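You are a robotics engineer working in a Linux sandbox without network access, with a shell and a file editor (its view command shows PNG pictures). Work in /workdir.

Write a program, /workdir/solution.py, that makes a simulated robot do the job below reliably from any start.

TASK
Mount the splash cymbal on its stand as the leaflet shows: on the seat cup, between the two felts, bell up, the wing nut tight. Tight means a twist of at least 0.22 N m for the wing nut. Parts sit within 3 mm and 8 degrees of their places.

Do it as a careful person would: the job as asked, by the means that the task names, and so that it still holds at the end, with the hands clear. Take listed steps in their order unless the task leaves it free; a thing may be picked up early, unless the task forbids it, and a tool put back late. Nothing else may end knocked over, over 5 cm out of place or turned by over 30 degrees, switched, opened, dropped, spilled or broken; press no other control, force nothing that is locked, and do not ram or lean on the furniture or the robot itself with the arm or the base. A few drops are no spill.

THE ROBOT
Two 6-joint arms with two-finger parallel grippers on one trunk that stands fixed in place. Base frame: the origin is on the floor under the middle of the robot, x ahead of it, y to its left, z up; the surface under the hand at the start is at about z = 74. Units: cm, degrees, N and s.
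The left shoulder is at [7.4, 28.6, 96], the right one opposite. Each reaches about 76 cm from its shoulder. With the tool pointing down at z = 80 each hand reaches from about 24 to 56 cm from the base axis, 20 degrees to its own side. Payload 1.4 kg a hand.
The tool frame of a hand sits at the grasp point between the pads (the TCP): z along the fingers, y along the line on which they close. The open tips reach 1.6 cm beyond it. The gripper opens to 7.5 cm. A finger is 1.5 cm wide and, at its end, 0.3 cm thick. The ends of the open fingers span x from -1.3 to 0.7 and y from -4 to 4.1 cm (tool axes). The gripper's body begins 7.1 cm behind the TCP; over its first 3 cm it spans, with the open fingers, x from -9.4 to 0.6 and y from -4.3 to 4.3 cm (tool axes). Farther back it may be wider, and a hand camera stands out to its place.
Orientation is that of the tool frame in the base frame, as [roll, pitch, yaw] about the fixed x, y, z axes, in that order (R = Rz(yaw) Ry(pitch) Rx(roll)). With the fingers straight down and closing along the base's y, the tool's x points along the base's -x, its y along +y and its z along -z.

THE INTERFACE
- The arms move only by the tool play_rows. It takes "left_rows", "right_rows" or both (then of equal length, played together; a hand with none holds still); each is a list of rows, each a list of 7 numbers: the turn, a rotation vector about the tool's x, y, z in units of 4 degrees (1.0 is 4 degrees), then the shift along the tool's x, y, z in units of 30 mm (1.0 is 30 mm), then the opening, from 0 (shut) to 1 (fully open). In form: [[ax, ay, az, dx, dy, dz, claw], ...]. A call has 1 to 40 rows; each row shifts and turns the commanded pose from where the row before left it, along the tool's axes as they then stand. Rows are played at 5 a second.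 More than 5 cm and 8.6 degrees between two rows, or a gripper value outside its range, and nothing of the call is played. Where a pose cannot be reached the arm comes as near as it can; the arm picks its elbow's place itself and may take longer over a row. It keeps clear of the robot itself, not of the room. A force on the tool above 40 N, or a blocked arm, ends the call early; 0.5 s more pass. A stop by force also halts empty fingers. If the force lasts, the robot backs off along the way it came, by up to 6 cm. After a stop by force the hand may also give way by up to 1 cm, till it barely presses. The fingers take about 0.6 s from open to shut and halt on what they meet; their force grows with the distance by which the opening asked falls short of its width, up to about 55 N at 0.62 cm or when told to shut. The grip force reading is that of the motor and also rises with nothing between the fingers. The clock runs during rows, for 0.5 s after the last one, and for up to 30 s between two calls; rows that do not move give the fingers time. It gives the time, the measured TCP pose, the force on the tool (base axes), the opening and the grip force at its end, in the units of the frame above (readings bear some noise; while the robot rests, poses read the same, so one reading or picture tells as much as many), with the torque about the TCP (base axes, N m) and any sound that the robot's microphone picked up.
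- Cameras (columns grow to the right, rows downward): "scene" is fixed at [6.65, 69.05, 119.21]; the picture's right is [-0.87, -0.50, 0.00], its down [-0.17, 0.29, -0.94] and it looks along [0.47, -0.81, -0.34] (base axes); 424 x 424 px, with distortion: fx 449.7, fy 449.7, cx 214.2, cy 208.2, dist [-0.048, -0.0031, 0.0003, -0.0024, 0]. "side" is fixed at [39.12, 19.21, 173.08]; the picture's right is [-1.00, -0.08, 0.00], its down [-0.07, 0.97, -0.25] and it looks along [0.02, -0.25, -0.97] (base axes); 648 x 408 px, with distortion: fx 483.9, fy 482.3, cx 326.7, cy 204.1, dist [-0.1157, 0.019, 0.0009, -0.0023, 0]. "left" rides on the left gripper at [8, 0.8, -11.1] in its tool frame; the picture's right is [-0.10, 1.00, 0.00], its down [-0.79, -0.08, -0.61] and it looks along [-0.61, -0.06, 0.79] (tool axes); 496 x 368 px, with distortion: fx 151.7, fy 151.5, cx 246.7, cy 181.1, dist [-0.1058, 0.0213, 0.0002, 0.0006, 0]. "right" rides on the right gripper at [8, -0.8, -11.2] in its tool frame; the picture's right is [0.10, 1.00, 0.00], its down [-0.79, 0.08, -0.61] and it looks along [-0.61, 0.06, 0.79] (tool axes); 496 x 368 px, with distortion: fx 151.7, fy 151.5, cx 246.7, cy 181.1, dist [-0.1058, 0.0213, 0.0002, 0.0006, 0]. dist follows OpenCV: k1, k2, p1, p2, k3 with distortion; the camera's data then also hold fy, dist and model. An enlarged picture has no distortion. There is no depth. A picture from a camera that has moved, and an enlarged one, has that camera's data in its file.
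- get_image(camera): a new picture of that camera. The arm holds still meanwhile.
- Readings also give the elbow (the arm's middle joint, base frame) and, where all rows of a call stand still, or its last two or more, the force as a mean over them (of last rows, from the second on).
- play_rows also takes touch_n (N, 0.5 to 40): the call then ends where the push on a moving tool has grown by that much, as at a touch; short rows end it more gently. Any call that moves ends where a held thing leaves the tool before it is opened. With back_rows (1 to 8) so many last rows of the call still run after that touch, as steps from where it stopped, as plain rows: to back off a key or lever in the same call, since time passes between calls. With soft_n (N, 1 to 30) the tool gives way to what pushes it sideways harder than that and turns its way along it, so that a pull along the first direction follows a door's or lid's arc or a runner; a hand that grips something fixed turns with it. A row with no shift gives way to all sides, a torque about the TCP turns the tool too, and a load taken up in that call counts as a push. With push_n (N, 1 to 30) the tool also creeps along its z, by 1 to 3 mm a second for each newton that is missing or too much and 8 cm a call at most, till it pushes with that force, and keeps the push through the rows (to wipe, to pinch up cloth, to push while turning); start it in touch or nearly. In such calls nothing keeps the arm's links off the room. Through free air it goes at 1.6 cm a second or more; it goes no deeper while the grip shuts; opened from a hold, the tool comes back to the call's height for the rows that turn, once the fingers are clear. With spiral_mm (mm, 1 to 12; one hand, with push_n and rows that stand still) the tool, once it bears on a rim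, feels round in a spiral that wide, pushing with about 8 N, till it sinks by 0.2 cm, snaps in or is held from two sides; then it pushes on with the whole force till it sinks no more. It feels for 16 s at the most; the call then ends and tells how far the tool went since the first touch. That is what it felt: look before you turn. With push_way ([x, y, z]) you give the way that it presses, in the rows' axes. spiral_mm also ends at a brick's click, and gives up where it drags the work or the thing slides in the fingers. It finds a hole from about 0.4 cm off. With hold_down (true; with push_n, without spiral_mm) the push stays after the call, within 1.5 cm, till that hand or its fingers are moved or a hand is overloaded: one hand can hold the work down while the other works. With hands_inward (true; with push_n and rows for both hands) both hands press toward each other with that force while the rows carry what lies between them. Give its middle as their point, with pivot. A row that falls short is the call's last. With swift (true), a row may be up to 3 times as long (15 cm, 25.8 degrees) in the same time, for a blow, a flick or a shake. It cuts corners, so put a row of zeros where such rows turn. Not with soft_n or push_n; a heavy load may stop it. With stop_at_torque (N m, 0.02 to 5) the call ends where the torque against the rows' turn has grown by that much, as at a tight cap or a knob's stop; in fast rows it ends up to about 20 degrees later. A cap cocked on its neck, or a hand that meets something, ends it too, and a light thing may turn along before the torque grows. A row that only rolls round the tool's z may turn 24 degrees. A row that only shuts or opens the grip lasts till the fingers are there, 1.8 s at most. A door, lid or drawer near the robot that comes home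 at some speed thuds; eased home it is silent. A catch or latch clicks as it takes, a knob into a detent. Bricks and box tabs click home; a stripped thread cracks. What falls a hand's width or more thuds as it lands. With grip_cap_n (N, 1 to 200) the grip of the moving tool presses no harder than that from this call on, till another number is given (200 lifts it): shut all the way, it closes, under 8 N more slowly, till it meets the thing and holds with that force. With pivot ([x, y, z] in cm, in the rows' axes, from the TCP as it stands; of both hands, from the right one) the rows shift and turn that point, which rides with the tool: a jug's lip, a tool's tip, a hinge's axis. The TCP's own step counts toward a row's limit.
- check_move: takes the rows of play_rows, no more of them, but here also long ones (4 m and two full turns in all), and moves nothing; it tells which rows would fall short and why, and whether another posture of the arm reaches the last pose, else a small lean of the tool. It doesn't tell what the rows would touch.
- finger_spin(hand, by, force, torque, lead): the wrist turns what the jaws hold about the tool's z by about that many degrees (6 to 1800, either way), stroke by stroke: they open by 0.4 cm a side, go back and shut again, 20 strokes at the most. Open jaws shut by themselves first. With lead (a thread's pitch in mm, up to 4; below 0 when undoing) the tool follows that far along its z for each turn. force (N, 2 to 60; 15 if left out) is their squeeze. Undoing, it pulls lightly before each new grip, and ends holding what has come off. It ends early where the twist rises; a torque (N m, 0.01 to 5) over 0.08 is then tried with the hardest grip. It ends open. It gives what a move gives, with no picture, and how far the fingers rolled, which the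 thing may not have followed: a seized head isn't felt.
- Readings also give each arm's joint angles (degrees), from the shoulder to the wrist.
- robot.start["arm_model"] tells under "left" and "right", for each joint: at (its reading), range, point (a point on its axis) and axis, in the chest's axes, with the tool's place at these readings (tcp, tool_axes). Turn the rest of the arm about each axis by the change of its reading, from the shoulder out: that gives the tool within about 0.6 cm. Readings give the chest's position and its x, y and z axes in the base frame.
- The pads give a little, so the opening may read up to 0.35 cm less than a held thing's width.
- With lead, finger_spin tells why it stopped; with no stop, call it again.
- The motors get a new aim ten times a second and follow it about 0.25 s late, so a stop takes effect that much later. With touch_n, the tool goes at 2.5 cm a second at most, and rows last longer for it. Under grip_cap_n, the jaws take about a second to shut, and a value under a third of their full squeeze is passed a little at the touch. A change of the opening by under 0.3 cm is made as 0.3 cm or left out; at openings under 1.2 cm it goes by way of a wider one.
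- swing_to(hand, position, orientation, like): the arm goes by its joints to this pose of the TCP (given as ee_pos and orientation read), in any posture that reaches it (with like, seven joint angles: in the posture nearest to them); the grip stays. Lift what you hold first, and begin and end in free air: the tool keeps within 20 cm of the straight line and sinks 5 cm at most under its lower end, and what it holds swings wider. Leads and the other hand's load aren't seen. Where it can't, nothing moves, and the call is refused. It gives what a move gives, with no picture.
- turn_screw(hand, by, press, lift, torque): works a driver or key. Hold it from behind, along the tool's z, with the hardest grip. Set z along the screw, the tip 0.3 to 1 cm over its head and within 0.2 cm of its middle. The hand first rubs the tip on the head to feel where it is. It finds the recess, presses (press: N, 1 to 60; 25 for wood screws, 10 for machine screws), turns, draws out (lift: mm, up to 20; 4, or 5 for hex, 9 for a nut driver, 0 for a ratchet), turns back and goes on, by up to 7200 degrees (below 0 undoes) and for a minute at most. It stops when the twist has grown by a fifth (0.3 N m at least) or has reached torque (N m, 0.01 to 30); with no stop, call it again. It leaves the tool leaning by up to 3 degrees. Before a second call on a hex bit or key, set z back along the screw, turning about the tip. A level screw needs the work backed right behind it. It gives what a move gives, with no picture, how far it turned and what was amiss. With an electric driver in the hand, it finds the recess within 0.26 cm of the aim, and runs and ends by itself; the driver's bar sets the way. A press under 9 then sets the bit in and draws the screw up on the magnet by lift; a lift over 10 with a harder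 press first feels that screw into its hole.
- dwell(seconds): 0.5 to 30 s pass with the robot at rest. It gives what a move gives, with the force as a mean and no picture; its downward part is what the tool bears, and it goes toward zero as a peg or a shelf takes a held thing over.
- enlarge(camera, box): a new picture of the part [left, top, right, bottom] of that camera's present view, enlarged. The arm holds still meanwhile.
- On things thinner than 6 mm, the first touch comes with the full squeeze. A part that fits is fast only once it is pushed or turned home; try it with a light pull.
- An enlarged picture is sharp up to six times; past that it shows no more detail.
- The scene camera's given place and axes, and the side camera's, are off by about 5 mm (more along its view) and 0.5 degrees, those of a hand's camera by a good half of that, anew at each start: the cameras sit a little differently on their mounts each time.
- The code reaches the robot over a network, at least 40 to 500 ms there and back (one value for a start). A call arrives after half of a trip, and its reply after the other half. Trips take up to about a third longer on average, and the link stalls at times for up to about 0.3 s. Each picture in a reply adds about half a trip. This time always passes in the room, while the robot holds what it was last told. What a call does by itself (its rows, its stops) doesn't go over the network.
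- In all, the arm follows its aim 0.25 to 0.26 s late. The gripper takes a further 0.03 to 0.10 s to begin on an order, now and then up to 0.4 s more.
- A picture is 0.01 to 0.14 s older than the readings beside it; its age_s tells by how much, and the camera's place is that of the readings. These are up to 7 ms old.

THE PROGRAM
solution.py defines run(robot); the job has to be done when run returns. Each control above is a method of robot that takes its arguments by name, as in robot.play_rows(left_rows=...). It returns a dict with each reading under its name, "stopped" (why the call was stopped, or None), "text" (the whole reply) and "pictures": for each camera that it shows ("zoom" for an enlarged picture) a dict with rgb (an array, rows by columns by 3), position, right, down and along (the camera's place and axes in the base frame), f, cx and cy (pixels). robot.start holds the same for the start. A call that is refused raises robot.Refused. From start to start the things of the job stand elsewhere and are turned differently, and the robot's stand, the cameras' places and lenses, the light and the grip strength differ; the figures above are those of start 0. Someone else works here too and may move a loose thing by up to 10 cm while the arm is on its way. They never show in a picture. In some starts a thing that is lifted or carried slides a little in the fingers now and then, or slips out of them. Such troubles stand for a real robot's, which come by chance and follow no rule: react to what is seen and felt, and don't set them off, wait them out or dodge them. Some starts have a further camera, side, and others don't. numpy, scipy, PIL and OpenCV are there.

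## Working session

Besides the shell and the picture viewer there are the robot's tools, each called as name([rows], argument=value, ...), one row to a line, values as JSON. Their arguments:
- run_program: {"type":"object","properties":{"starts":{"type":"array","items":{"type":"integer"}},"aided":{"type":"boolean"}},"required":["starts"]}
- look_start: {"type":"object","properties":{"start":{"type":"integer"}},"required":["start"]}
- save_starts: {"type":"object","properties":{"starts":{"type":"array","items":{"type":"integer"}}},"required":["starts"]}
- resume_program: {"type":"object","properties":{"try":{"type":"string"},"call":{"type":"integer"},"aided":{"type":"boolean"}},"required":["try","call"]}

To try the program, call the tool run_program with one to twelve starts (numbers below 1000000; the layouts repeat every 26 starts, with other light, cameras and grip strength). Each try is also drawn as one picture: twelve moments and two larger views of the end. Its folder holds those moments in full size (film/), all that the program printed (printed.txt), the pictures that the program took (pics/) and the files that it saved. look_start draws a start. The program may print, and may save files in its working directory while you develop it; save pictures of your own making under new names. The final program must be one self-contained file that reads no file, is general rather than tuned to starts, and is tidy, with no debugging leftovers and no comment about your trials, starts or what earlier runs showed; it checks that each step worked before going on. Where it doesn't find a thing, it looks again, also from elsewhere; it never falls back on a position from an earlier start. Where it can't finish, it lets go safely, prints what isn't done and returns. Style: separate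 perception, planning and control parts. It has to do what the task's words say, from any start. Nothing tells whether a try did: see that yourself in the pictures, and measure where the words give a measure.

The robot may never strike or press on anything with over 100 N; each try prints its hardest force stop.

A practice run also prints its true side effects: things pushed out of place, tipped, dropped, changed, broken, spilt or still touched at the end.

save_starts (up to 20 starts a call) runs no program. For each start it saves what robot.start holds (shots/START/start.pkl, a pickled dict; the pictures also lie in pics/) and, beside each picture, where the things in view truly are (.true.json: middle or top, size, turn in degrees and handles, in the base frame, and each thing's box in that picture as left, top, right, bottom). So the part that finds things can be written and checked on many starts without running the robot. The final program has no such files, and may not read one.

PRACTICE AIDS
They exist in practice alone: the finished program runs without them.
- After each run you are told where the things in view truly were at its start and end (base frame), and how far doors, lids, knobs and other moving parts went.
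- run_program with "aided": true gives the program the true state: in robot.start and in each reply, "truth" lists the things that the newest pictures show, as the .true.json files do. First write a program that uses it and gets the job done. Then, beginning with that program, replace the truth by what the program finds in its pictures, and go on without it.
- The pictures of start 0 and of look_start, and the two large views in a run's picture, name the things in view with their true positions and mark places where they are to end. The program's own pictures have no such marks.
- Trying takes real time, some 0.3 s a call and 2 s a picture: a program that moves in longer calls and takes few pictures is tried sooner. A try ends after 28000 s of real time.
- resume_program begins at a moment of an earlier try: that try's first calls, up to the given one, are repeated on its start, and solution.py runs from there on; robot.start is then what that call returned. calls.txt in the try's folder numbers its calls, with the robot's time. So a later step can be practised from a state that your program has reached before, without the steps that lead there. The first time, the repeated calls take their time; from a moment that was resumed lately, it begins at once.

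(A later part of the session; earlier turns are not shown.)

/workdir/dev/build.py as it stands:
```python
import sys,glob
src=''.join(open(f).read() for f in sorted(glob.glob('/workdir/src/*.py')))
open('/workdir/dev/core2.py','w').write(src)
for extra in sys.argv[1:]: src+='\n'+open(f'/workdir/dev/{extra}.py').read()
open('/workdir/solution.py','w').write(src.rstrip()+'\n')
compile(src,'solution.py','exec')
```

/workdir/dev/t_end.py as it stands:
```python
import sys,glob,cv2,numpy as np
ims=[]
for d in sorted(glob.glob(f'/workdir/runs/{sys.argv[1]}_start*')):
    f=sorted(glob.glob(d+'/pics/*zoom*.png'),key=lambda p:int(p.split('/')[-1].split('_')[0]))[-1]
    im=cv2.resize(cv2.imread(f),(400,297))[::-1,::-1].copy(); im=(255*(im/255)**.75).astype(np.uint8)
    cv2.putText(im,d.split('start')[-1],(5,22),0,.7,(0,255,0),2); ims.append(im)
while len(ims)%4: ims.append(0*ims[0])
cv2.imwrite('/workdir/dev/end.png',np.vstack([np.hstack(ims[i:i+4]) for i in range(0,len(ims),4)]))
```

View /workdir/dev/end.png

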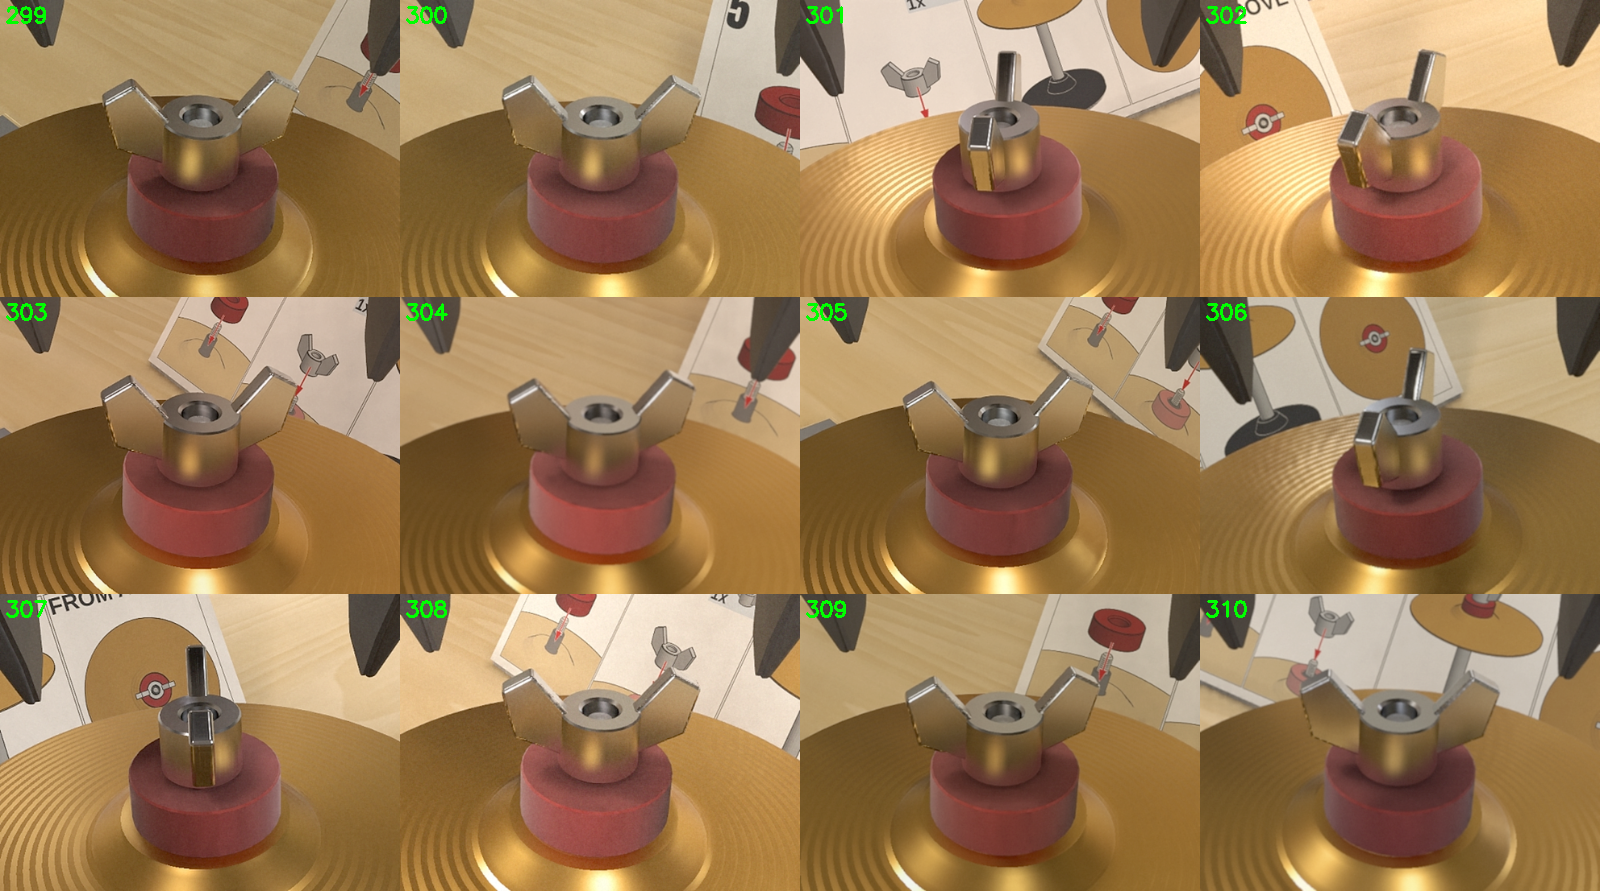

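run_program(starts=[312,313,314,315,316,317,318,319,320,321,322,323])

```text
start 312: the program ran to its end; ended at 958 s after 648 calls; force stops 0; side effects: none; picture: runs/091_start312/film.png
truly, at the start (base frame, cm): seat cup middle [40.5, -15.5, 76.7], turned -90.0 degrees; cymbal felt middle [50.0, -15.5, 75.5], turned -90.0 degrees; splash cymbal middle [45.0, 15.0, 80.4], turned -90.0 degrees; cymbal felt middle [47.8, -22.2, 75.5], turned -54.0 degrees; wing nut middle [40.0, -24.0, 76.1], turned -65.0 degrees; cymbal stand middle [45.0, -3.0, 83.3], turned -90.0 degrees; grey parts board middle [45.0, -3.0, 77.8], turned -90.0 degrees
truly, at the end (base frame, cm): seat cup middle [45.2, -3.1, 88.9], turned -77.0 degrees; cymbal felt middle [45.2, -3.1, 88.6], turned -76.0 degrees; splash cymbal middle [45.3, -3.1, 88.7], turned -101.0 degrees; cymbal felt middle [45.3, -3.1, 90.0], turned -32.0 degrees; wing nut middle [45.1, -3.1, 91.9], turned -38.0 degrees; address label middle [41.3, 64.0, 81.5], turned -90.0 degrees; label feeder middle [45.6, 64.0, 77.7], turned -90.0 degrees; cymbal stand middle [45.1, -3.1, 83.3], turned -91.0 degrees
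The cymbal is mounted.

start 313: the program ran to its end; ended at 840 s after 642 calls; force stops 0; side effects: none; picture: runs/091_start313/film.png
truly, at the start (base frame, cm): seat cup middle [45.5, -15.5, 76.7], turned -90.0 degrees; cymbal felt middle [55.1, -17.3, 75.5], turned 28.0 degrees; splash cymbal middle [50.0, 15.0, 80.4], turned -90.0 degrees; cymbal felt middle [54.0, -24.0, 75.5], turned -90.0 degrees; wing nut middle [45.0, -24.0, 76.1], turned -65.0 degrees; cymbal stand middle [50.0, -3.0, 83.3], turned -90.0 degrees; grey parts board middle [50.0, -3.0, 77.8], turned -90.0 degrees
truly, at the end (base frame, cm): seat cup middle [50.2, -3.0, 88.9], turned -81.0 degrees; cymbal felt middle [50.2, -3.0, 88.6], turned 21.0 degrees; splash cymbal middle [50.3, -3.0, 88.7], turned -68.0 degrees; cymbal felt middle [50.3, -3.0, 90.0], turned -73.0 degrees; wing nut middle [50.1, -3.0, 91.9], turned -45.0 degrees; address label middle [46.3, 64.0, 81.5], turned -90.0 degrees; label feeder middle [50.6, 64.0, 77.7], turned -90.0 degrees
The cymbal is mounted.

start 314: the program ran to its end; ended at 910 s after 707 calls; force stops 0; side effects: none; picture: runs/091_start314/film.png
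truly, at the start (base frame, cm): seat cup middle [45.5, -10.5, 76.7], turned -90.0 degrees; cymbal felt middle [55.3, -8.7, 75.5], turned 7.0 degrees; splash cymbal middle [50.0, 20.0, 80.4], turned -90.0 degrees; cymbal felt middle [52.5, -18.6, 75.5], turned 59.0 degrees; wing nut middle [45.0, -19.0, 76.1], turned -65.0 degrees; cymbal stand middle [50.0, 2.0, 83.3], turned -90.0 degrees; grey parts board middle [50.0, 2.0, 77.8], turned -90.0 degrees
truly, at the end (base frame, cm): seat cup middle [49.9, 2.0, 88.9], turned -108.0 degrees; cymbal felt middle [49.9, 1.9, 88.6], turned 5.0 degrees; splash cymbal middle [50.0, 1.9, 88.7], turned -99.0 degrees; cymbal felt middle [49.9, 1.9, 90.0], turned 107.0 degrees; wing nut middle [49.9, 2.0, 91.9], turned -42.0 degrees; address label middle [46.3, 69.0, 81.5], turned -90.0 degrees
Setback: the felt is not on its seat.
The cymbal is mounted.

start 315: the program ran to its end; ended at 856 s after 636 calls; force stops 0; side effects: none; picture: runs/091_start315/film.png
truly, at the start (base frame, cm): seat cup middle [41.7, -10.3, 76.7], turned -16.0 degrees; cymbal felt middle [50.0, -10.5, 75.5], turned -90.0 degrees; splash cymbal middle [45.0, 20.0, 80.4], turned -90.0 degrees; cymbal felt middle [49.0, -19.0, 75.5], turned -90.0 degrees; wing nut middle [40.0, -19.0, 76.1], turned -65.0 degrees; cymbal stand middle [45.0, 2.0, 83.3], turned -90.0 degrees; grey parts board middle [45.0, 2.0, 77.8], turned -90.0 degrees
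truly, at the end (base frame, cm): seat cup middle [45.1, 2.0, 88.9], turned -6.0 degrees; cymbal felt middle [45.1, 2.0, 88.6], turned -80.0 degrees; splash cymbal middle [45.2, 2.0, 88.7], turned -101.0 degrees; cymbal felt middle [45.1, 2.0, 90.0], turned -74.0 degrees; wing nut middle [45.1, 2.0, 91.9], turned -30.0 degrees; address label middle [41.3, 69.0, 81.5], turned -90.0 degrees; label feeder middle [45.6, 69.0, 77.7], turned -90.0 degrees; cymbal stand middle [45.1, 2.0, 83.3], turned -91.0 degrees; grey parts board middle [45.0, 2.0, 77.8], turned -90.0 degrees
The cymbal is mounted.

start 316: the program ran to its end; ended at 993 s after 645 calls; force stops 0; side effects: none; picture: runs/091_start316/film.png
truly, at the start (base frame, cm): seat cup middle [39.7, -7.1, 76.7], turned -104.0 degrees; cymbal felt middle [50.0, -5.5, 75.5], turned -90.0 degrees; splash cymbal middle [45.0, 25.0, 80.4], turned -90.0 degrees; cymbal felt middle [47.3, -12.1, 75.5], turned 96.0 degrees; wing nut middle [40.0, -14.0, 76.1], turned -65.0 degrees; cymbal stand middle [45.0, 7.0, 83.3], turned -90.0 degrees; grey parts board middle [45.0, 7.0, 77.8], turned -90.0 degrees
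truly, at the end (base frame, cm): seat cup middle [45.0, 7.0, 88.9], turned -93.0 degrees; cymbal felt middle [45.0, 6.9, 88.6], turned -81.0 degrees; splash cymbal middle [45.0, 6.9, 88.7], turned -116.0 degrees; cymbal felt middle [45.0, 6.9, 90.0], turned 121.0 degrees; wing nut middle [44.9, 7.0, 91.9], turned -32.0 degrees; cymbal stand middle [44.9, 7.0, 83.3], turned -91.0 degrees; grey parts board middle [45.0, 7.0, 77.8], turned -90.0 degrees
The cymbal is mounted.

start 317: the program ran to its end; ended at 852 s after 623 calls; force stops 0; side effects: none; picture: runs/091_start317/film.png
truly, at the start (base frame, cm): seat cup middle [35.5, -5.5, 76.7], turned -90.0 degrees; cymbal felt middle [45.0, -5.5, 75.5], turned -90.0 degrees; splash cymbal middle [40.0, 25.0, 80.4], turned -90.0 degrees; cymbal felt middle [42.5, -11.6, 75.5], turned -135.0 degrees; wing nut middle [35.0, -14.0, 76.1], turned -65.0 degrees; cymbal stand middle [40.0, 7.0, 83.3], turned -90.0 degrees; grey parts board middle [40.0, 7.0, 77.8], turned -90.0 degrees
truly, at the end (base frame, cm): seat cup middle [40.1, 7.0, 88.9], turned -113.0 degrees; cymbal felt middle [40.2, 6.9, 88.6], turned -66.0 degrees; splash cymbal middle [40.1, 6.9, 88.7], turned -118.0 degrees; cymbal felt middle [40.2, 6.9, 90.0], turned -119.0 degrees; wing nut middle [40.0, 7.0, 91.9], turned -26.0 degrees; cymbal stand middle [40.0, 7.0, 83.3], turned -91.0 degrees; grey parts board middle [40.0, 7.0, 77.8], turned -90.0 degrees
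Setback: the seat cup is not where it was.
The cymbal is mounted.

start 318: the program ran to its end; ended at 859 s after 653 calls; force stops 0; side effects: none; picture: runs/091_start318/film.png
truly, at the start (base frame, cm): seat cup middle [37.0, -6.3, 76.7], turned -19.0 degrees; cymbal felt middle [45.0, -5.5, 75.5], turned -90.0 degrees; splash cymbal middle [40.0, 25.0, 80.4], turned -90.0 degrees; cymbal felt middle [42.6, -15.4, 75.5], turned 73.0 degrees; wing nut middle [35.0, -14.0, 76.1], turned -65.0 degrees; cymbal stand middle [40.0, 7.0, 83.3], turned -90.0 degrees; grey parts board middle [40.0, 7.0, 77.8], turned -90.0 degrees
truly, at the end (base frame, cm): seat cup middle [39.9, 7.0, 88.9], turned -13.0 degrees; cymbal felt middle [39.9, 7.0, 88.6], turned -71.0 degrees; splash cymbal middle [39.8, 7.0, 88.7], turned -119.0 degrees; cymbal felt middle [39.8, 7.0, 90.0], turned 98.0 degrees; wing nut middle [40.0, 7.0, 91.9], turned -27.0 degrees; cymbal stand middle [40.0, 7.0, 83.3], turned -91.0 degrees; grey parts board middle [40.0, 7.0, 77.8], turned -90.0 degrees
Setback: the seat cup is not where it was.
The cymbal is mounted.

start 319: the program ran to its end; ended at 965 s after 664 calls; force stops 0; side effects: none; picture: runs/091_start319/film.png
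truly, at the start (base frame, cm): seat cup middle [41.4, -6.7, 76.7], turned 14.0 degrees; cymbal felt middle [50.0, -5.5, 75.5], turned -90.0 degrees; splash cymbal middle [45.0, 25.0, 80.4], turned -90.0 degrees; cymbal felt middle [50.8, -12.1, 75.5], turned -4.0 degrees; wing nut middle [40.0, -14.0, 76.1], turned -65.0 degrees; cymbal stand middle [45.0, 7.0, 83.3], turned -90.0 degrees; grey parts board middle [45.0, 7.0, 77.8], turned -90.0 degrees
truly, at the end (base frame, cm): seat cup middle [45.0, 6.9, 88.9], turned 20.0 degrees; cymbal felt middle [45.0, 6.9, 88.6], turned -98.0 degrees; splash cymbal middle [45.1, 6.9, 88.7], turned -109.0 degrees; cymbal felt middle [45.0, 6.8, 90.0], turned 0.0 degrees; wing nut middle [45.0, 7.0, 91.9], turned -30.0 degrees; cymbal stand middle [45.0, 7.0, 83.3], turned -91.0 degrees; grey parts board middle [45.0, 7.0, 77.8], turned -90.0 degrees; address label middle [41.3, 74.0, 81.5], turned -90.0 degrees
The cymbal is mounted.

start 320: the program ran to its end; ended at 930 s after 690 calls; force stops 0; side effects: none; picture: runs/091_start320/film.png
truly, at the start (base frame, cm): seat cup middle [41.3, -10.6, 76.7], turned 149.0 degrees; cymbal felt middle [50.0, -10.5, 75.5], turned -90.0 degrees; splash cymbal middle [45.0, 20.0, 80.4], turned -90.0 degrees; cymbal felt middle [49.0, -19.0, 75.5], turned -90.0 degrees; wing nut middle [40.9, -21.1, 75.8], turned -122.0 degrees; cymbal stand middle [45.0, 2.0, 83.3], turned -90.0 degrees; grey parts board middle [45.0, 2.0, 77.8], turned -90.0 degrees
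truly, at the end (base frame, cm): seat cup middle [45.1, 2.1, 88.9], turned 157.0 degrees; cymbal felt middle [45.1, 2.1, 88.6], turned -73.0 degrees; splash cymbal middle [45.2, 2.1, 88.7], turned -104.0 degrees; cymbal felt middle [45.2, 2.1, 90.0], turned -68.0 degrees; wing nut middle [45.0, 2.1, 91.9], turned 145.0 degrees; label feeder middle [45.6, 69.0, 77.7], turned -90.0 degrees; cymbal stand middle [45.0, 2.1, 83.3], turned -91.0 degrees
Setback: the felt is not where it was.
Setback: the felt left the fingers.
Setback: the wing nut is not where it was.
The cymbal is mounted.

start 321: the program ran to its end; ended at 1114 s after 641 calls; force stops 0; side effects: none; picture: runs/091_start321/film.png
truly, at the start (base frame, cm): seat cup middle [45.5, -10.5, 76.7], turned -90.0 degrees; cymbal felt middle [55.0, -10.5, 75.5], turned -90.0 degrees; splash cymbal middle [50.0, 20.0, 80.4], turned -90.0 degrees; cymbal felt middle [52.2, -18.7, 75.5], turned -63.0 degrees; wing nut middle [45.0, -19.0, 76.1], turned -65.0 degrees; cymbal stand middle [50.0, 2.0, 83.3], turned -90.0 degrees; grey parts board middle [50.0, 2.0, 77.8], turned -90.0 degrees
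truly, at the end (base frame, cm): seat cup middle [50.1, 1.8, 88.9], turned -85.0 degrees; cymbal felt middle [50.2, 1.8, 88.6], turned -69.0 degrees; splash cymbal middle [50.2, 1.8, 88.7], turned -77.0 degrees; cymbal felt middle [50.1, 1.8, 90.0], turned -56.0 degrees; wing nut middle [50.1, 1.9, 91.9], turned -35.0 degrees
Setback: the felt is not where it was.
The cymbal is mounted.

start 322: the program ran to its end; ended at 1048 s after 683 calls; force stops 0; side effects: none; picture: runs/091_start322/film.png
truly, at the start (base frame, cm): seat cup middle [40.5, -15.5, 76.7], turned -90.0 degrees; cymbal felt middle [50.0, -15.5, 75.5], turned -90.0 degrees; splash cymbal middle [45.0, 15.0, 80.4], turned -90.0 degrees; cymbal felt middle [49.0, -24.0, 75.5], turned -90.0 degrees; wing nut middle [40.5, -23.4, 75.8], turned 112.0 degrees; cymbal stand middle [45.0, -3.0, 83.3], turned -90.0 degrees; grey parts board middle [45.0, -3.0, 77.8], turned -90.0 degrees
truly, at the end (base frame, cm): seat cup middle [45.1, -3.0, 88.9], turned -76.0 degrees; cymbal felt middle [45.2, -2.9, 88.6], turned -90.0 degrees; splash cymbal middle [45.2, -3.0, 88.7], turned -102.0 degrees; cymbal felt middle [45.2, -3.0, 90.0], turned -68.0 degrees; wing nut middle [45.1, -3.0, 91.9], turned 135.0 degrees; address label middle [41.3, 64.0, 81.5], turned -90.0 degrees; label feeder middle [45.6, 64.0, 77.7], turned -90.0 degrees; cymbal stand middle [45.1, -3.0, 83.3], turned -91.0 degrees
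Setback: the felt is not on its seat.
Setback: the wing nut is not where it was.
The cymbal is mounted.

start 323: the program ran to its end; ended at 950 s after 617 calls; force stops 0; side effects: none; picture: runs/091_start323/film.png
truly, at the start (base frame, cm): seat cup middle [44.3, -19.3, 76.7], turned -155.0 degrees; cymbal felt middle [55.0, -20.5, 75.5], turned -90.0 degrees; splash cymbal middle [50.0, 10.0, 80.4], turned -90.0 degrees; cymbal felt middle [54.0, -29.0, 75.5], turned -90.0 degrees; wing nut middle [45.0, -29.0, 76.1], turned -65.0 degrees; cymbal stand middle [50.0, -8.0, 83.3], turned -90.0 degrees; grey parts board middle [50.0, -8.0, 77.8], turned -90.0 degrees
truly, at the end (base frame, cm): seat cup middle [50.1, -8.0, 88.9], turned -171.0 degrees; cymbal felt middle [50.2, -8.0, 88.6], turned -71.0 degrees; splash cymbal middle [50.2, -8.0, 88.7], turned -67.0 degrees; cymbal felt middle [50.2, -8.0, 90.0], turned -56.0 degrees; wing nut middle [50.1, -8.0, 91.9], turned -46.0 degrees; address label middle [46.3, 59.0, 81.5], turned -90.0 degrees; label feeder middle [50.6, 59.0, 77.7], turned -90.0 degrees; cymbal stand middle [50.1, -8.0, 83.3], turned -91.0 degrees; grey parts board middle [50.0, -8.0, 77.8], turned -90.0 degrees
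Setback: the felt is not where it was.
The cymbal is mounted.
```

```bash
cd /workdir; python3 dev/t_end.py 091; for d in runs/085_start24[6-9] runs/085_start25[0-2] runs/085_start25[4-7] runs/080_start23[4-9]; do echo $d; grep -E "screw|gauge wing" $d/log.txt | tail -5 | sed -E 's/hole.*truth/truth/; s/tint.*//; s/Fz.*yaw/yaw/' | cut -c1-160; done
```

```text
runs/085_start246
#670 gauge wing nut True 0.80 rod 0.88 truth [45.0, 7.0, 91.9] y-74.0 t0 
#680 screw l False az13 l33 -> az-75 l32 w 4.46 T [0.02 0.06 0.04 0.03 0.05 0.08 0.02] yaw-91.0 tilt0 drift [ 0.04 -0.01]
#684 gauge wing nut True 0.75 rod 0.88 truth [45.0, 7.0, 91.9] y-163.0 t0 
#695 screw l True az18 l33 -> az-56 l32 w 1.67 T [-0.02  0.04  0.16  0.01  0.25  0.36  0.42  0.52] yaw-91.0 tilt0 drift [ 0.04 -0.  ]
#701 gauge wing nut True 0.78 rod 0.88 truth [45.0, 7.0, 91.9] y152.0 t0 
runs/085_start247
#646 gauge wing nut True 0.72 rod 0.80 truth [40.0, 2.0, 91.9] y-91.0 t0 
#658 screw r False az90 l33 -> az-2 l33 w 1.78 T [-0.04  0.08  0.05  0.04  0.04  0.04  0.01  0.05] yaw-91.0 tilt0 drift [0.01 0.03]
#662 gauge wing nut True 0.77 rod 0.75 truth [40.0, 2.0, 91.9] y177.0 t0 
#670 screw r True az90 l33 -> az58 l34 w 4.46 T [-0.06  0.22  0.28  0.41  0.56] yaw-91.0 tilt0 drift [0.03 0.03]
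#676 gauge wing nut True 0.73 rod 0.97 truth [40.0, 2.0, 91.9] y145.0 t0 
runs/085_start248
#587 gauge wing nut True 0.73 rod 0.78 truth [45.1, -3.1, 91.9] y80.0 t0 
#598 screw r False az81 l33 -> az-11 l32 w 1.77 T [0.04 0.05 0.04 0.07 0.07 0.01 0.09 0.01] yaw-91.0 tilt0 drift [0.01 0.01]
#602 gauge wing nut True 0.77 rod 0.78 truth [45.1, -3.1, 91.9] y-9.0 t0 
#609 screw r True az84 l33 -> az59 l33 w 4.44 T [-0.02  0.24  0.36  0.47] yaw-91.0 tilt0 drift [0.01 0.01]
#615 gauge wing nut True 0.72 rod 0.97 truth [45.1, -3.1, 91.9] y-35.0 t0 
runs/085_start249
#588 gauge wing nut True 0.80 rod 0.98 truth [50.0, 6.9, 91.9] y108.0 t0 
#599 screw l False az20 l33 -> az-71 l32 w 4.48 T [-0.04  0.05  0.07  0.05  0.04  0.05  0.04  0.03] yaw-91.0 tilt0 drift [ 0.03 -0.02]
#603 gauge wing nut True 0.81 rod 0.85 truth [50.0, 6.9, 91.9] y17.0 t0 
#613 screw l True az19 l33 -> az-62 l33 w 1.66 T [-0.03  0.08  0.12  0.15  0.02  0.28  0.38  0.48] yaw-91.0 tilt0 drift [ 0.03 -0.02]
#619 gauge wing nut True 0.75 rod 0.93 truth [50.0, 6.9, 91.9] y-37.0 t0 
runs/085_start250
#573 gauge wing nut True 0.79 rod 0.78 truth [50.0, 7.0, 91.9] y108.0 t0 
#584 screw l False az17 l33 -> az-73 l33 w 4.48 T [ 0.09  0.03 -0.01  0.02  0.07  0.04  0.03] yaw-91.0 tilt0 drift [ 0.05 -0.03]
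#588 gauge wing nut True 0.77 rod 0.90 truth [50.0, 7.0, 91.9] y18.0 t0 
#599 screw l True az18 l33 -> az-67 l32 w 1.66 T [0.01 0.07 0.08 0.13 0.04 0.24 0.38 0.45] yaw-91.0 tilt0 drift [ 0.05 -0.03]
#605 gauge wing nut True 0.73 rod 0.85 truth [50.0, 7.0, 91.9] y-40.0 t0 
runs/085_start251
#674 gauge wing nut True 0.84 rod 0.88 truth [45.0, 1.9, 91.9] y-80.0 t0 
#685 screw l False az13 l33 -> az-79 l32 w 4.44 T [0.06 0.07 0.06 0.06 0.04 0.09 0.08 0.06] yaw-91.0 tilt0 drift [ 0.05 -0.02]
#689 gauge wing nut True 0.77 rod 0.88 truth [45.0, 1.9, 91.9] y-172.0 t0 
#699 screw l True az9 l34 -> az-50 l33 w 1.66 T [-0.02  0.17  0.08  0.2   0.32  0.38  0.47] yaw-91.0 tilt0 drift [ 0.05 -0.02]
#705 gauge wing nut True 0.79 rod 0.85 truth [45.0, 1.9, 91.9] y154.0 t0 
runs/085_start252
#648 gauge wing nut True 0.79 rod 0.78 truth [45.0, -3.1, 91.9] y-102.0 t0 
#660 screw r False az78 l33 -> az-12 l33 w 1.76 T [0.02 0.07 0.   0.05 0.04 0.02 0.04 0.05] yaw-91.0 tilt0 drift [-0.    0.01]
#664 gauge wing nut True 0.83 rod 0.82 truth [45.1, -3.1, 91.9] y169.0 t0 
#672 screw r True az81 l33 -> az48 l34 w 4.45 T [-0.05  0.17  0.36  0.43  0.52] yaw-91.0 tilt0 drift [0.01 0.01]
#678 gauge wing nut True 0.82 rod 0.93 truth [45.1, -3.1, 91.9] y136.0 t0 
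runs/085_start254
#683 gauge wing nut True 0.74 rod 0.88 truth [50.1, 11.9, 91.9] y113.0 t0 
#694 screw l False az25 l33 -> az-66 l33 w 4.45 T [-0.02  0.1   0.05  0.09  0.05  0.05  0.04  0.01] yaw-91.0 tilt0 drift [ 0.05 -0.03]
#698 gauge wing nut True 0.78 rod 0.90 truth [50.1, 11.9, 91.9] y22.0 t0 
#712 screw l True az23 l33 -> az-87 l32 w 1.67 T [-0.03  0.04  0.06  0.09  0.21  0.1   0.21  0.28  0.41  0.44  0.44  0.48] yaw-93.0 tilt0 drift [ 0.05 -0.04]
#718 gauge wing nut True 0.77 rod 0.97 truth [50.1, 12.0, 91.9] y-60.0 t0 
runs/085_start255
#678 gauge wing nut True 0.83 rod 0.82 truth [44.9, 2.0, 91.9] y-80.0 t0 
#690 screw l False az10 l33 -> az-79 l32 w 4.45 T [-0.05  0.07  0.05  0.08  0.02  0.06  0.06 -0.01] yaw-91.0 tilt0 drift [ 0.03 -0.02]
#694 gauge wing nut True 0.78 rod 0.80 truth [44.9, 2.0, 91.9] y-170.0 t0 
#704 screw l True az11 l33 -> az-56 l32 w 1.65 T [-0.03  0.07  0.15  0.07  0.27  0.38  0.51] yaw-91.0 tilt0 drift [ 0.05 -0.02]
#710 gauge wing nut True 0.79 rod 0.88 truth [44.9, 2.0, 91.9] y148.0 t0 
runs/085_start256
#641 gauge wing nut True 0.80 rod 0.80 truth [45.0, -3.1, 91.9] y-102.0 t0 
#650 screw r False az80 l33 -> az-7 l33 w 1.77 T [0.01 0.06 0.04 0.05 0.03 0.1  0.12] yaw-91.0 tilt0 drift [-0.02  0.01]
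#654 gauge wing nut True 0.83 rod 0.82 truth [45.0, -3.1, 91.9] y170.0 t0 
#662 screw r True az79 l33 -> az49 l33 w 4.45 T [0.07 0.27 0.32 0.43 0.52] yaw-91.0 tilt0 drift [-0.02  0.  ]
#668 gauge wing nut True 0.78 rod 0.93 truth [45.0, -3.1, 91.9] y139.0 t0 
runs/085_start257
#614 gauge wing nut True 0.79 rod 0.72 truth [40.1, -8.0, 91.9] y76.0 t0 
#625 screw r False az77 l33 -> az-15 l33 w 1.77 T [0.03 0.02 0.05 0.01 0.06 0.   0.04 0.03] yaw-91.0 tilt0 drift [0.03 0.04]
#629 gauge wing nut True 0.77 rod 0.80 truth [40.1, -8.0, 91.9] y-15.0 t0 
#638 screw r True az75 l33 -> az39 l33 w 4.47 T [-0.07  0.18  0.28  0.39  0.53] yaw-91.0 tilt0 drift [0.02 0.05]
#644 gauge wing nut True 0.83 rod 0.72 truth [40.1, -8.0, 91.9] y-49.0 t0 
runs/080_start234
#612 gauge wing nut True 0.71 rod 0.82 truth [45.1, -3.1, 91.9] y78.0 t0 
#623 screw r False az79 l33 -> az-12 l33 w 1.77 T [-0.03  0.04  0.06  0.06  0.03  0.07  0.07  0.05] yaw-91.0 tilt0 drift [0.05 0.02]
#627 gauge wing nut True 0.79 rod 0.82 truth [45.1, -3.1, 91.9] y-11.0 t0 
#634 screw r True az80 l33 -> az49 l34 w 4.46 T [0.   0.15 0.37 0.5 ] yaw-91.0 tilt0 drift [0.04 0.02]
#640 gauge wing nut True 0.74 rod 0.88 truth [45.1, -3.1, 91.9] y-40.0 t0 
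runs/080_start235
#576 gauge wing nut True 0.74 rod 0.78 truth [50.2, -3.0, 91.9] y76.0 t0 
#586 screw r False az78 l40 -> az-13 l40 w 1.76 T [-0.01  0.02 -0.02  0.06  0.02  0.04  0.04] yaw-91.0 tilt0 drift [0.07 0.05]
#590 gauge wing nut True 0.86 rod 0.85 truth [50.2, -3.0, 91.9] y-14.0 t0 
#598 screw r True az78 l40 -> az42 l40 w 4.47 T [0.02 0.14 0.36 0.43 0.52] yaw-91.0 tilt0 drift [0.08 0.05]
#604 gauge wing nut True 0.81 rod 0.80 truth [50.2, -3.0, 91.9] y-47.0 t0 
runs/080_start236
#650 gauge wing nut True 0.82 rod 0.80 truth [49.9, 2.0, 91.9] y102.0 t0 
#660 screw l False az13 l33 -> az-78 l32 w 4.45 T [-0.03  0.03  0.05  0.07  0.03  0.01  0.02  0.02] yaw-91.0 tilt0 drift [-0.01 -0.  ]
#664 gauge wing nut True 0.77 rod 0.80 truth [49.9, 2.0, 91.9] y11.0 t0 
#674 screw l True az12 l33 -> az-74 l32 w 1.69 T [0.03 0.06 0.07 0.07 0.04 0.24 0.4  0.48] yaw-91.0 tilt0 drift [-0.01  0.  ]
#680 gauge wing nut True 0.79 rod 0.90 truth [49.9, 2.0, 91.9] y-46.0 t0 
runs/080_start237
#590 gauge wing nut True 0.74 rod 0.80 truth [45.1, 2.0, 91.9] y80.0 t0 
#600 screw r False az83 l33 -> az-4 l32 w 1.79 T [0.07 0.07 0.06 0.06 0.05 0.07 0.06] yaw-91.0 tilt0 drift [ 0.02 -0.  ]
#604 gauge wing nut True 0.82 rod 0.80 truth [45.1, 2.0, 91.9] y-7.0 t0 
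#612 screw r True az89 l33 -> az58 l34 w 4.45 T [0.01 0.27 0.28 0.4  0.48] yaw-91.0 tilt0 drift [ 0.02 -0.  ]
#618 gauge wing nut True 0.78 rod 1.00 truth [45.1, 2.0, 91.9] y-38.0 t0 
runs/080_start238
#611 gauge wing nut True 0.78 rod 0.88 truth [44.9, 7.0, 91.9] y102.0 t0 
#621 screw l False az11 l33 -> az-77 l32 w 4.46 T [-0.01  0.04  0.06  0.    0.05  0.07  0.05] yaw-91.0 tilt0 drift [ 0.01 -0.  ]
#625 gauge wing nut True 0.72 rod 0.93 truth [44.9, 7.0, 91.9] y14.0 t0 
#635 screw l True az14 l33 -> az-62 l32 w 1.66 T [-0.03  0.07  0.11  0.04  0.15  0.3   0.46] yaw-91.0 tilt0 drift [0.02 0.  ]
#641 gauge wing nut True 0.82 rod 0.85 truth [44.9, 7.0, 91.9] y-36.0 t0 
runs/080_start239
#621 gauge wing nut True 0.71 rod 0.82 truth [40.0, 7.0, 91.9] y93.0 t0 
#633 screw r False az94 l33 -> az4 l32 w 1.78 T [-0.03  0.06  0.08  0.07  0.09  0.02  0.07  0.08] yaw-91.0 tilt0 drift [0.04 0.01]
#637 gauge wing nut True 0.82 rod 0.82 truth [40.0, 7.0, 91.9] y4.0 t0 
#646 screw r True az93 l33 -> az58 l34 w 4.44 T [0.03 0.16 0.27 0.38 0.51] yaw-91.0 tilt0 drift [0.04 0.01]
#652 gauge wing nut True 0.83 rod 0.95 truth [40.0, 7.0, 91.9] y-32.0 t0 
```

View /workdir/dev/end.png

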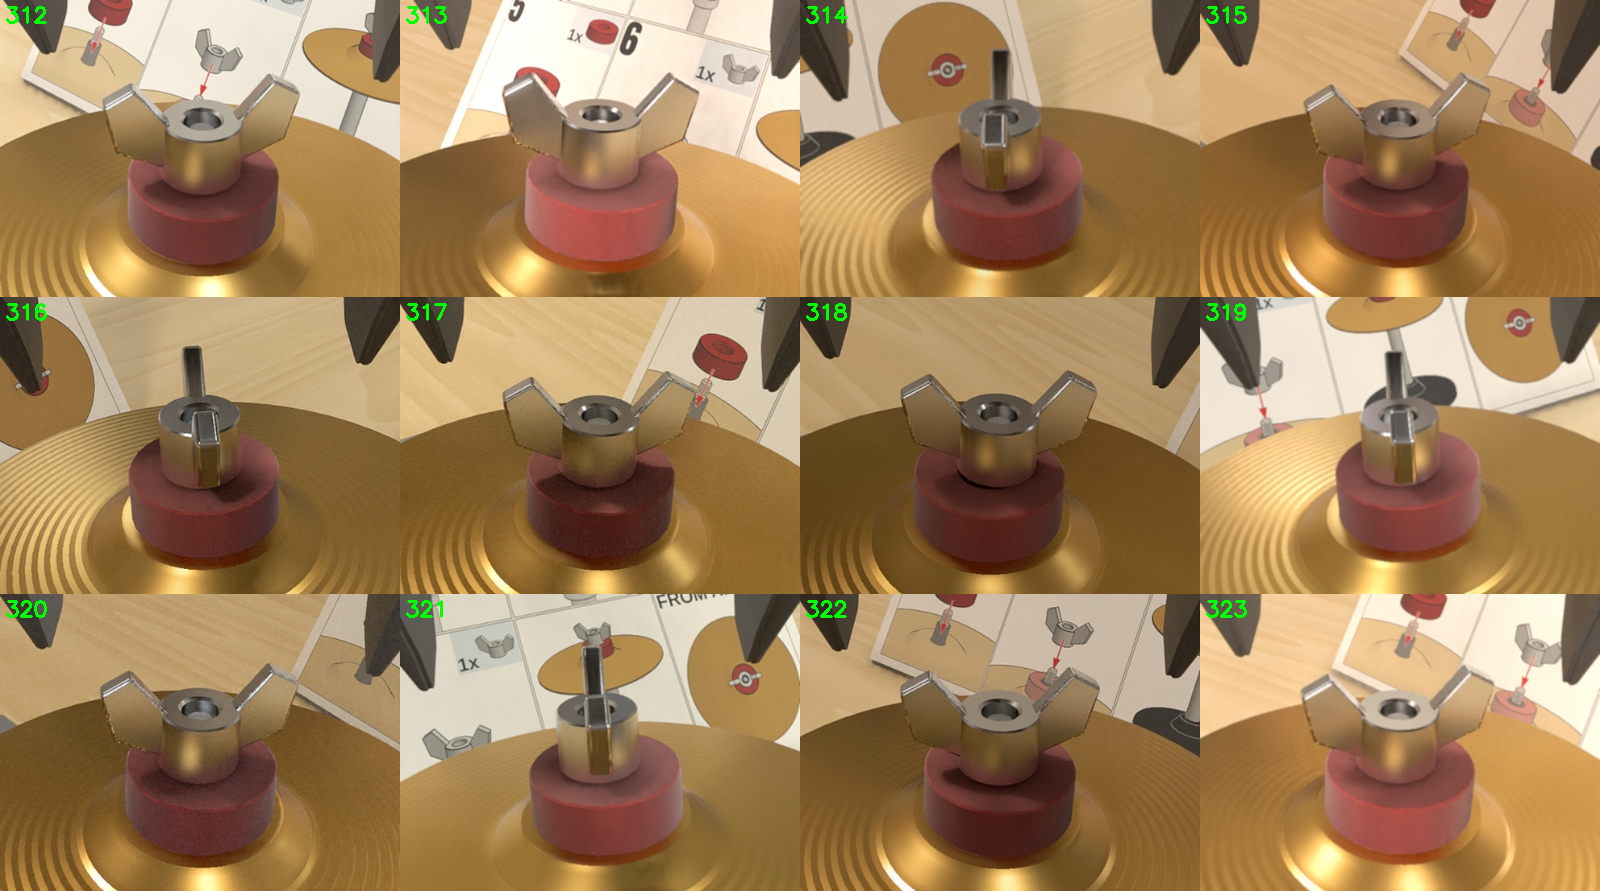

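```bash
cd /workdir; python3 dev/build.py dbg
```

```text
(no output)
```

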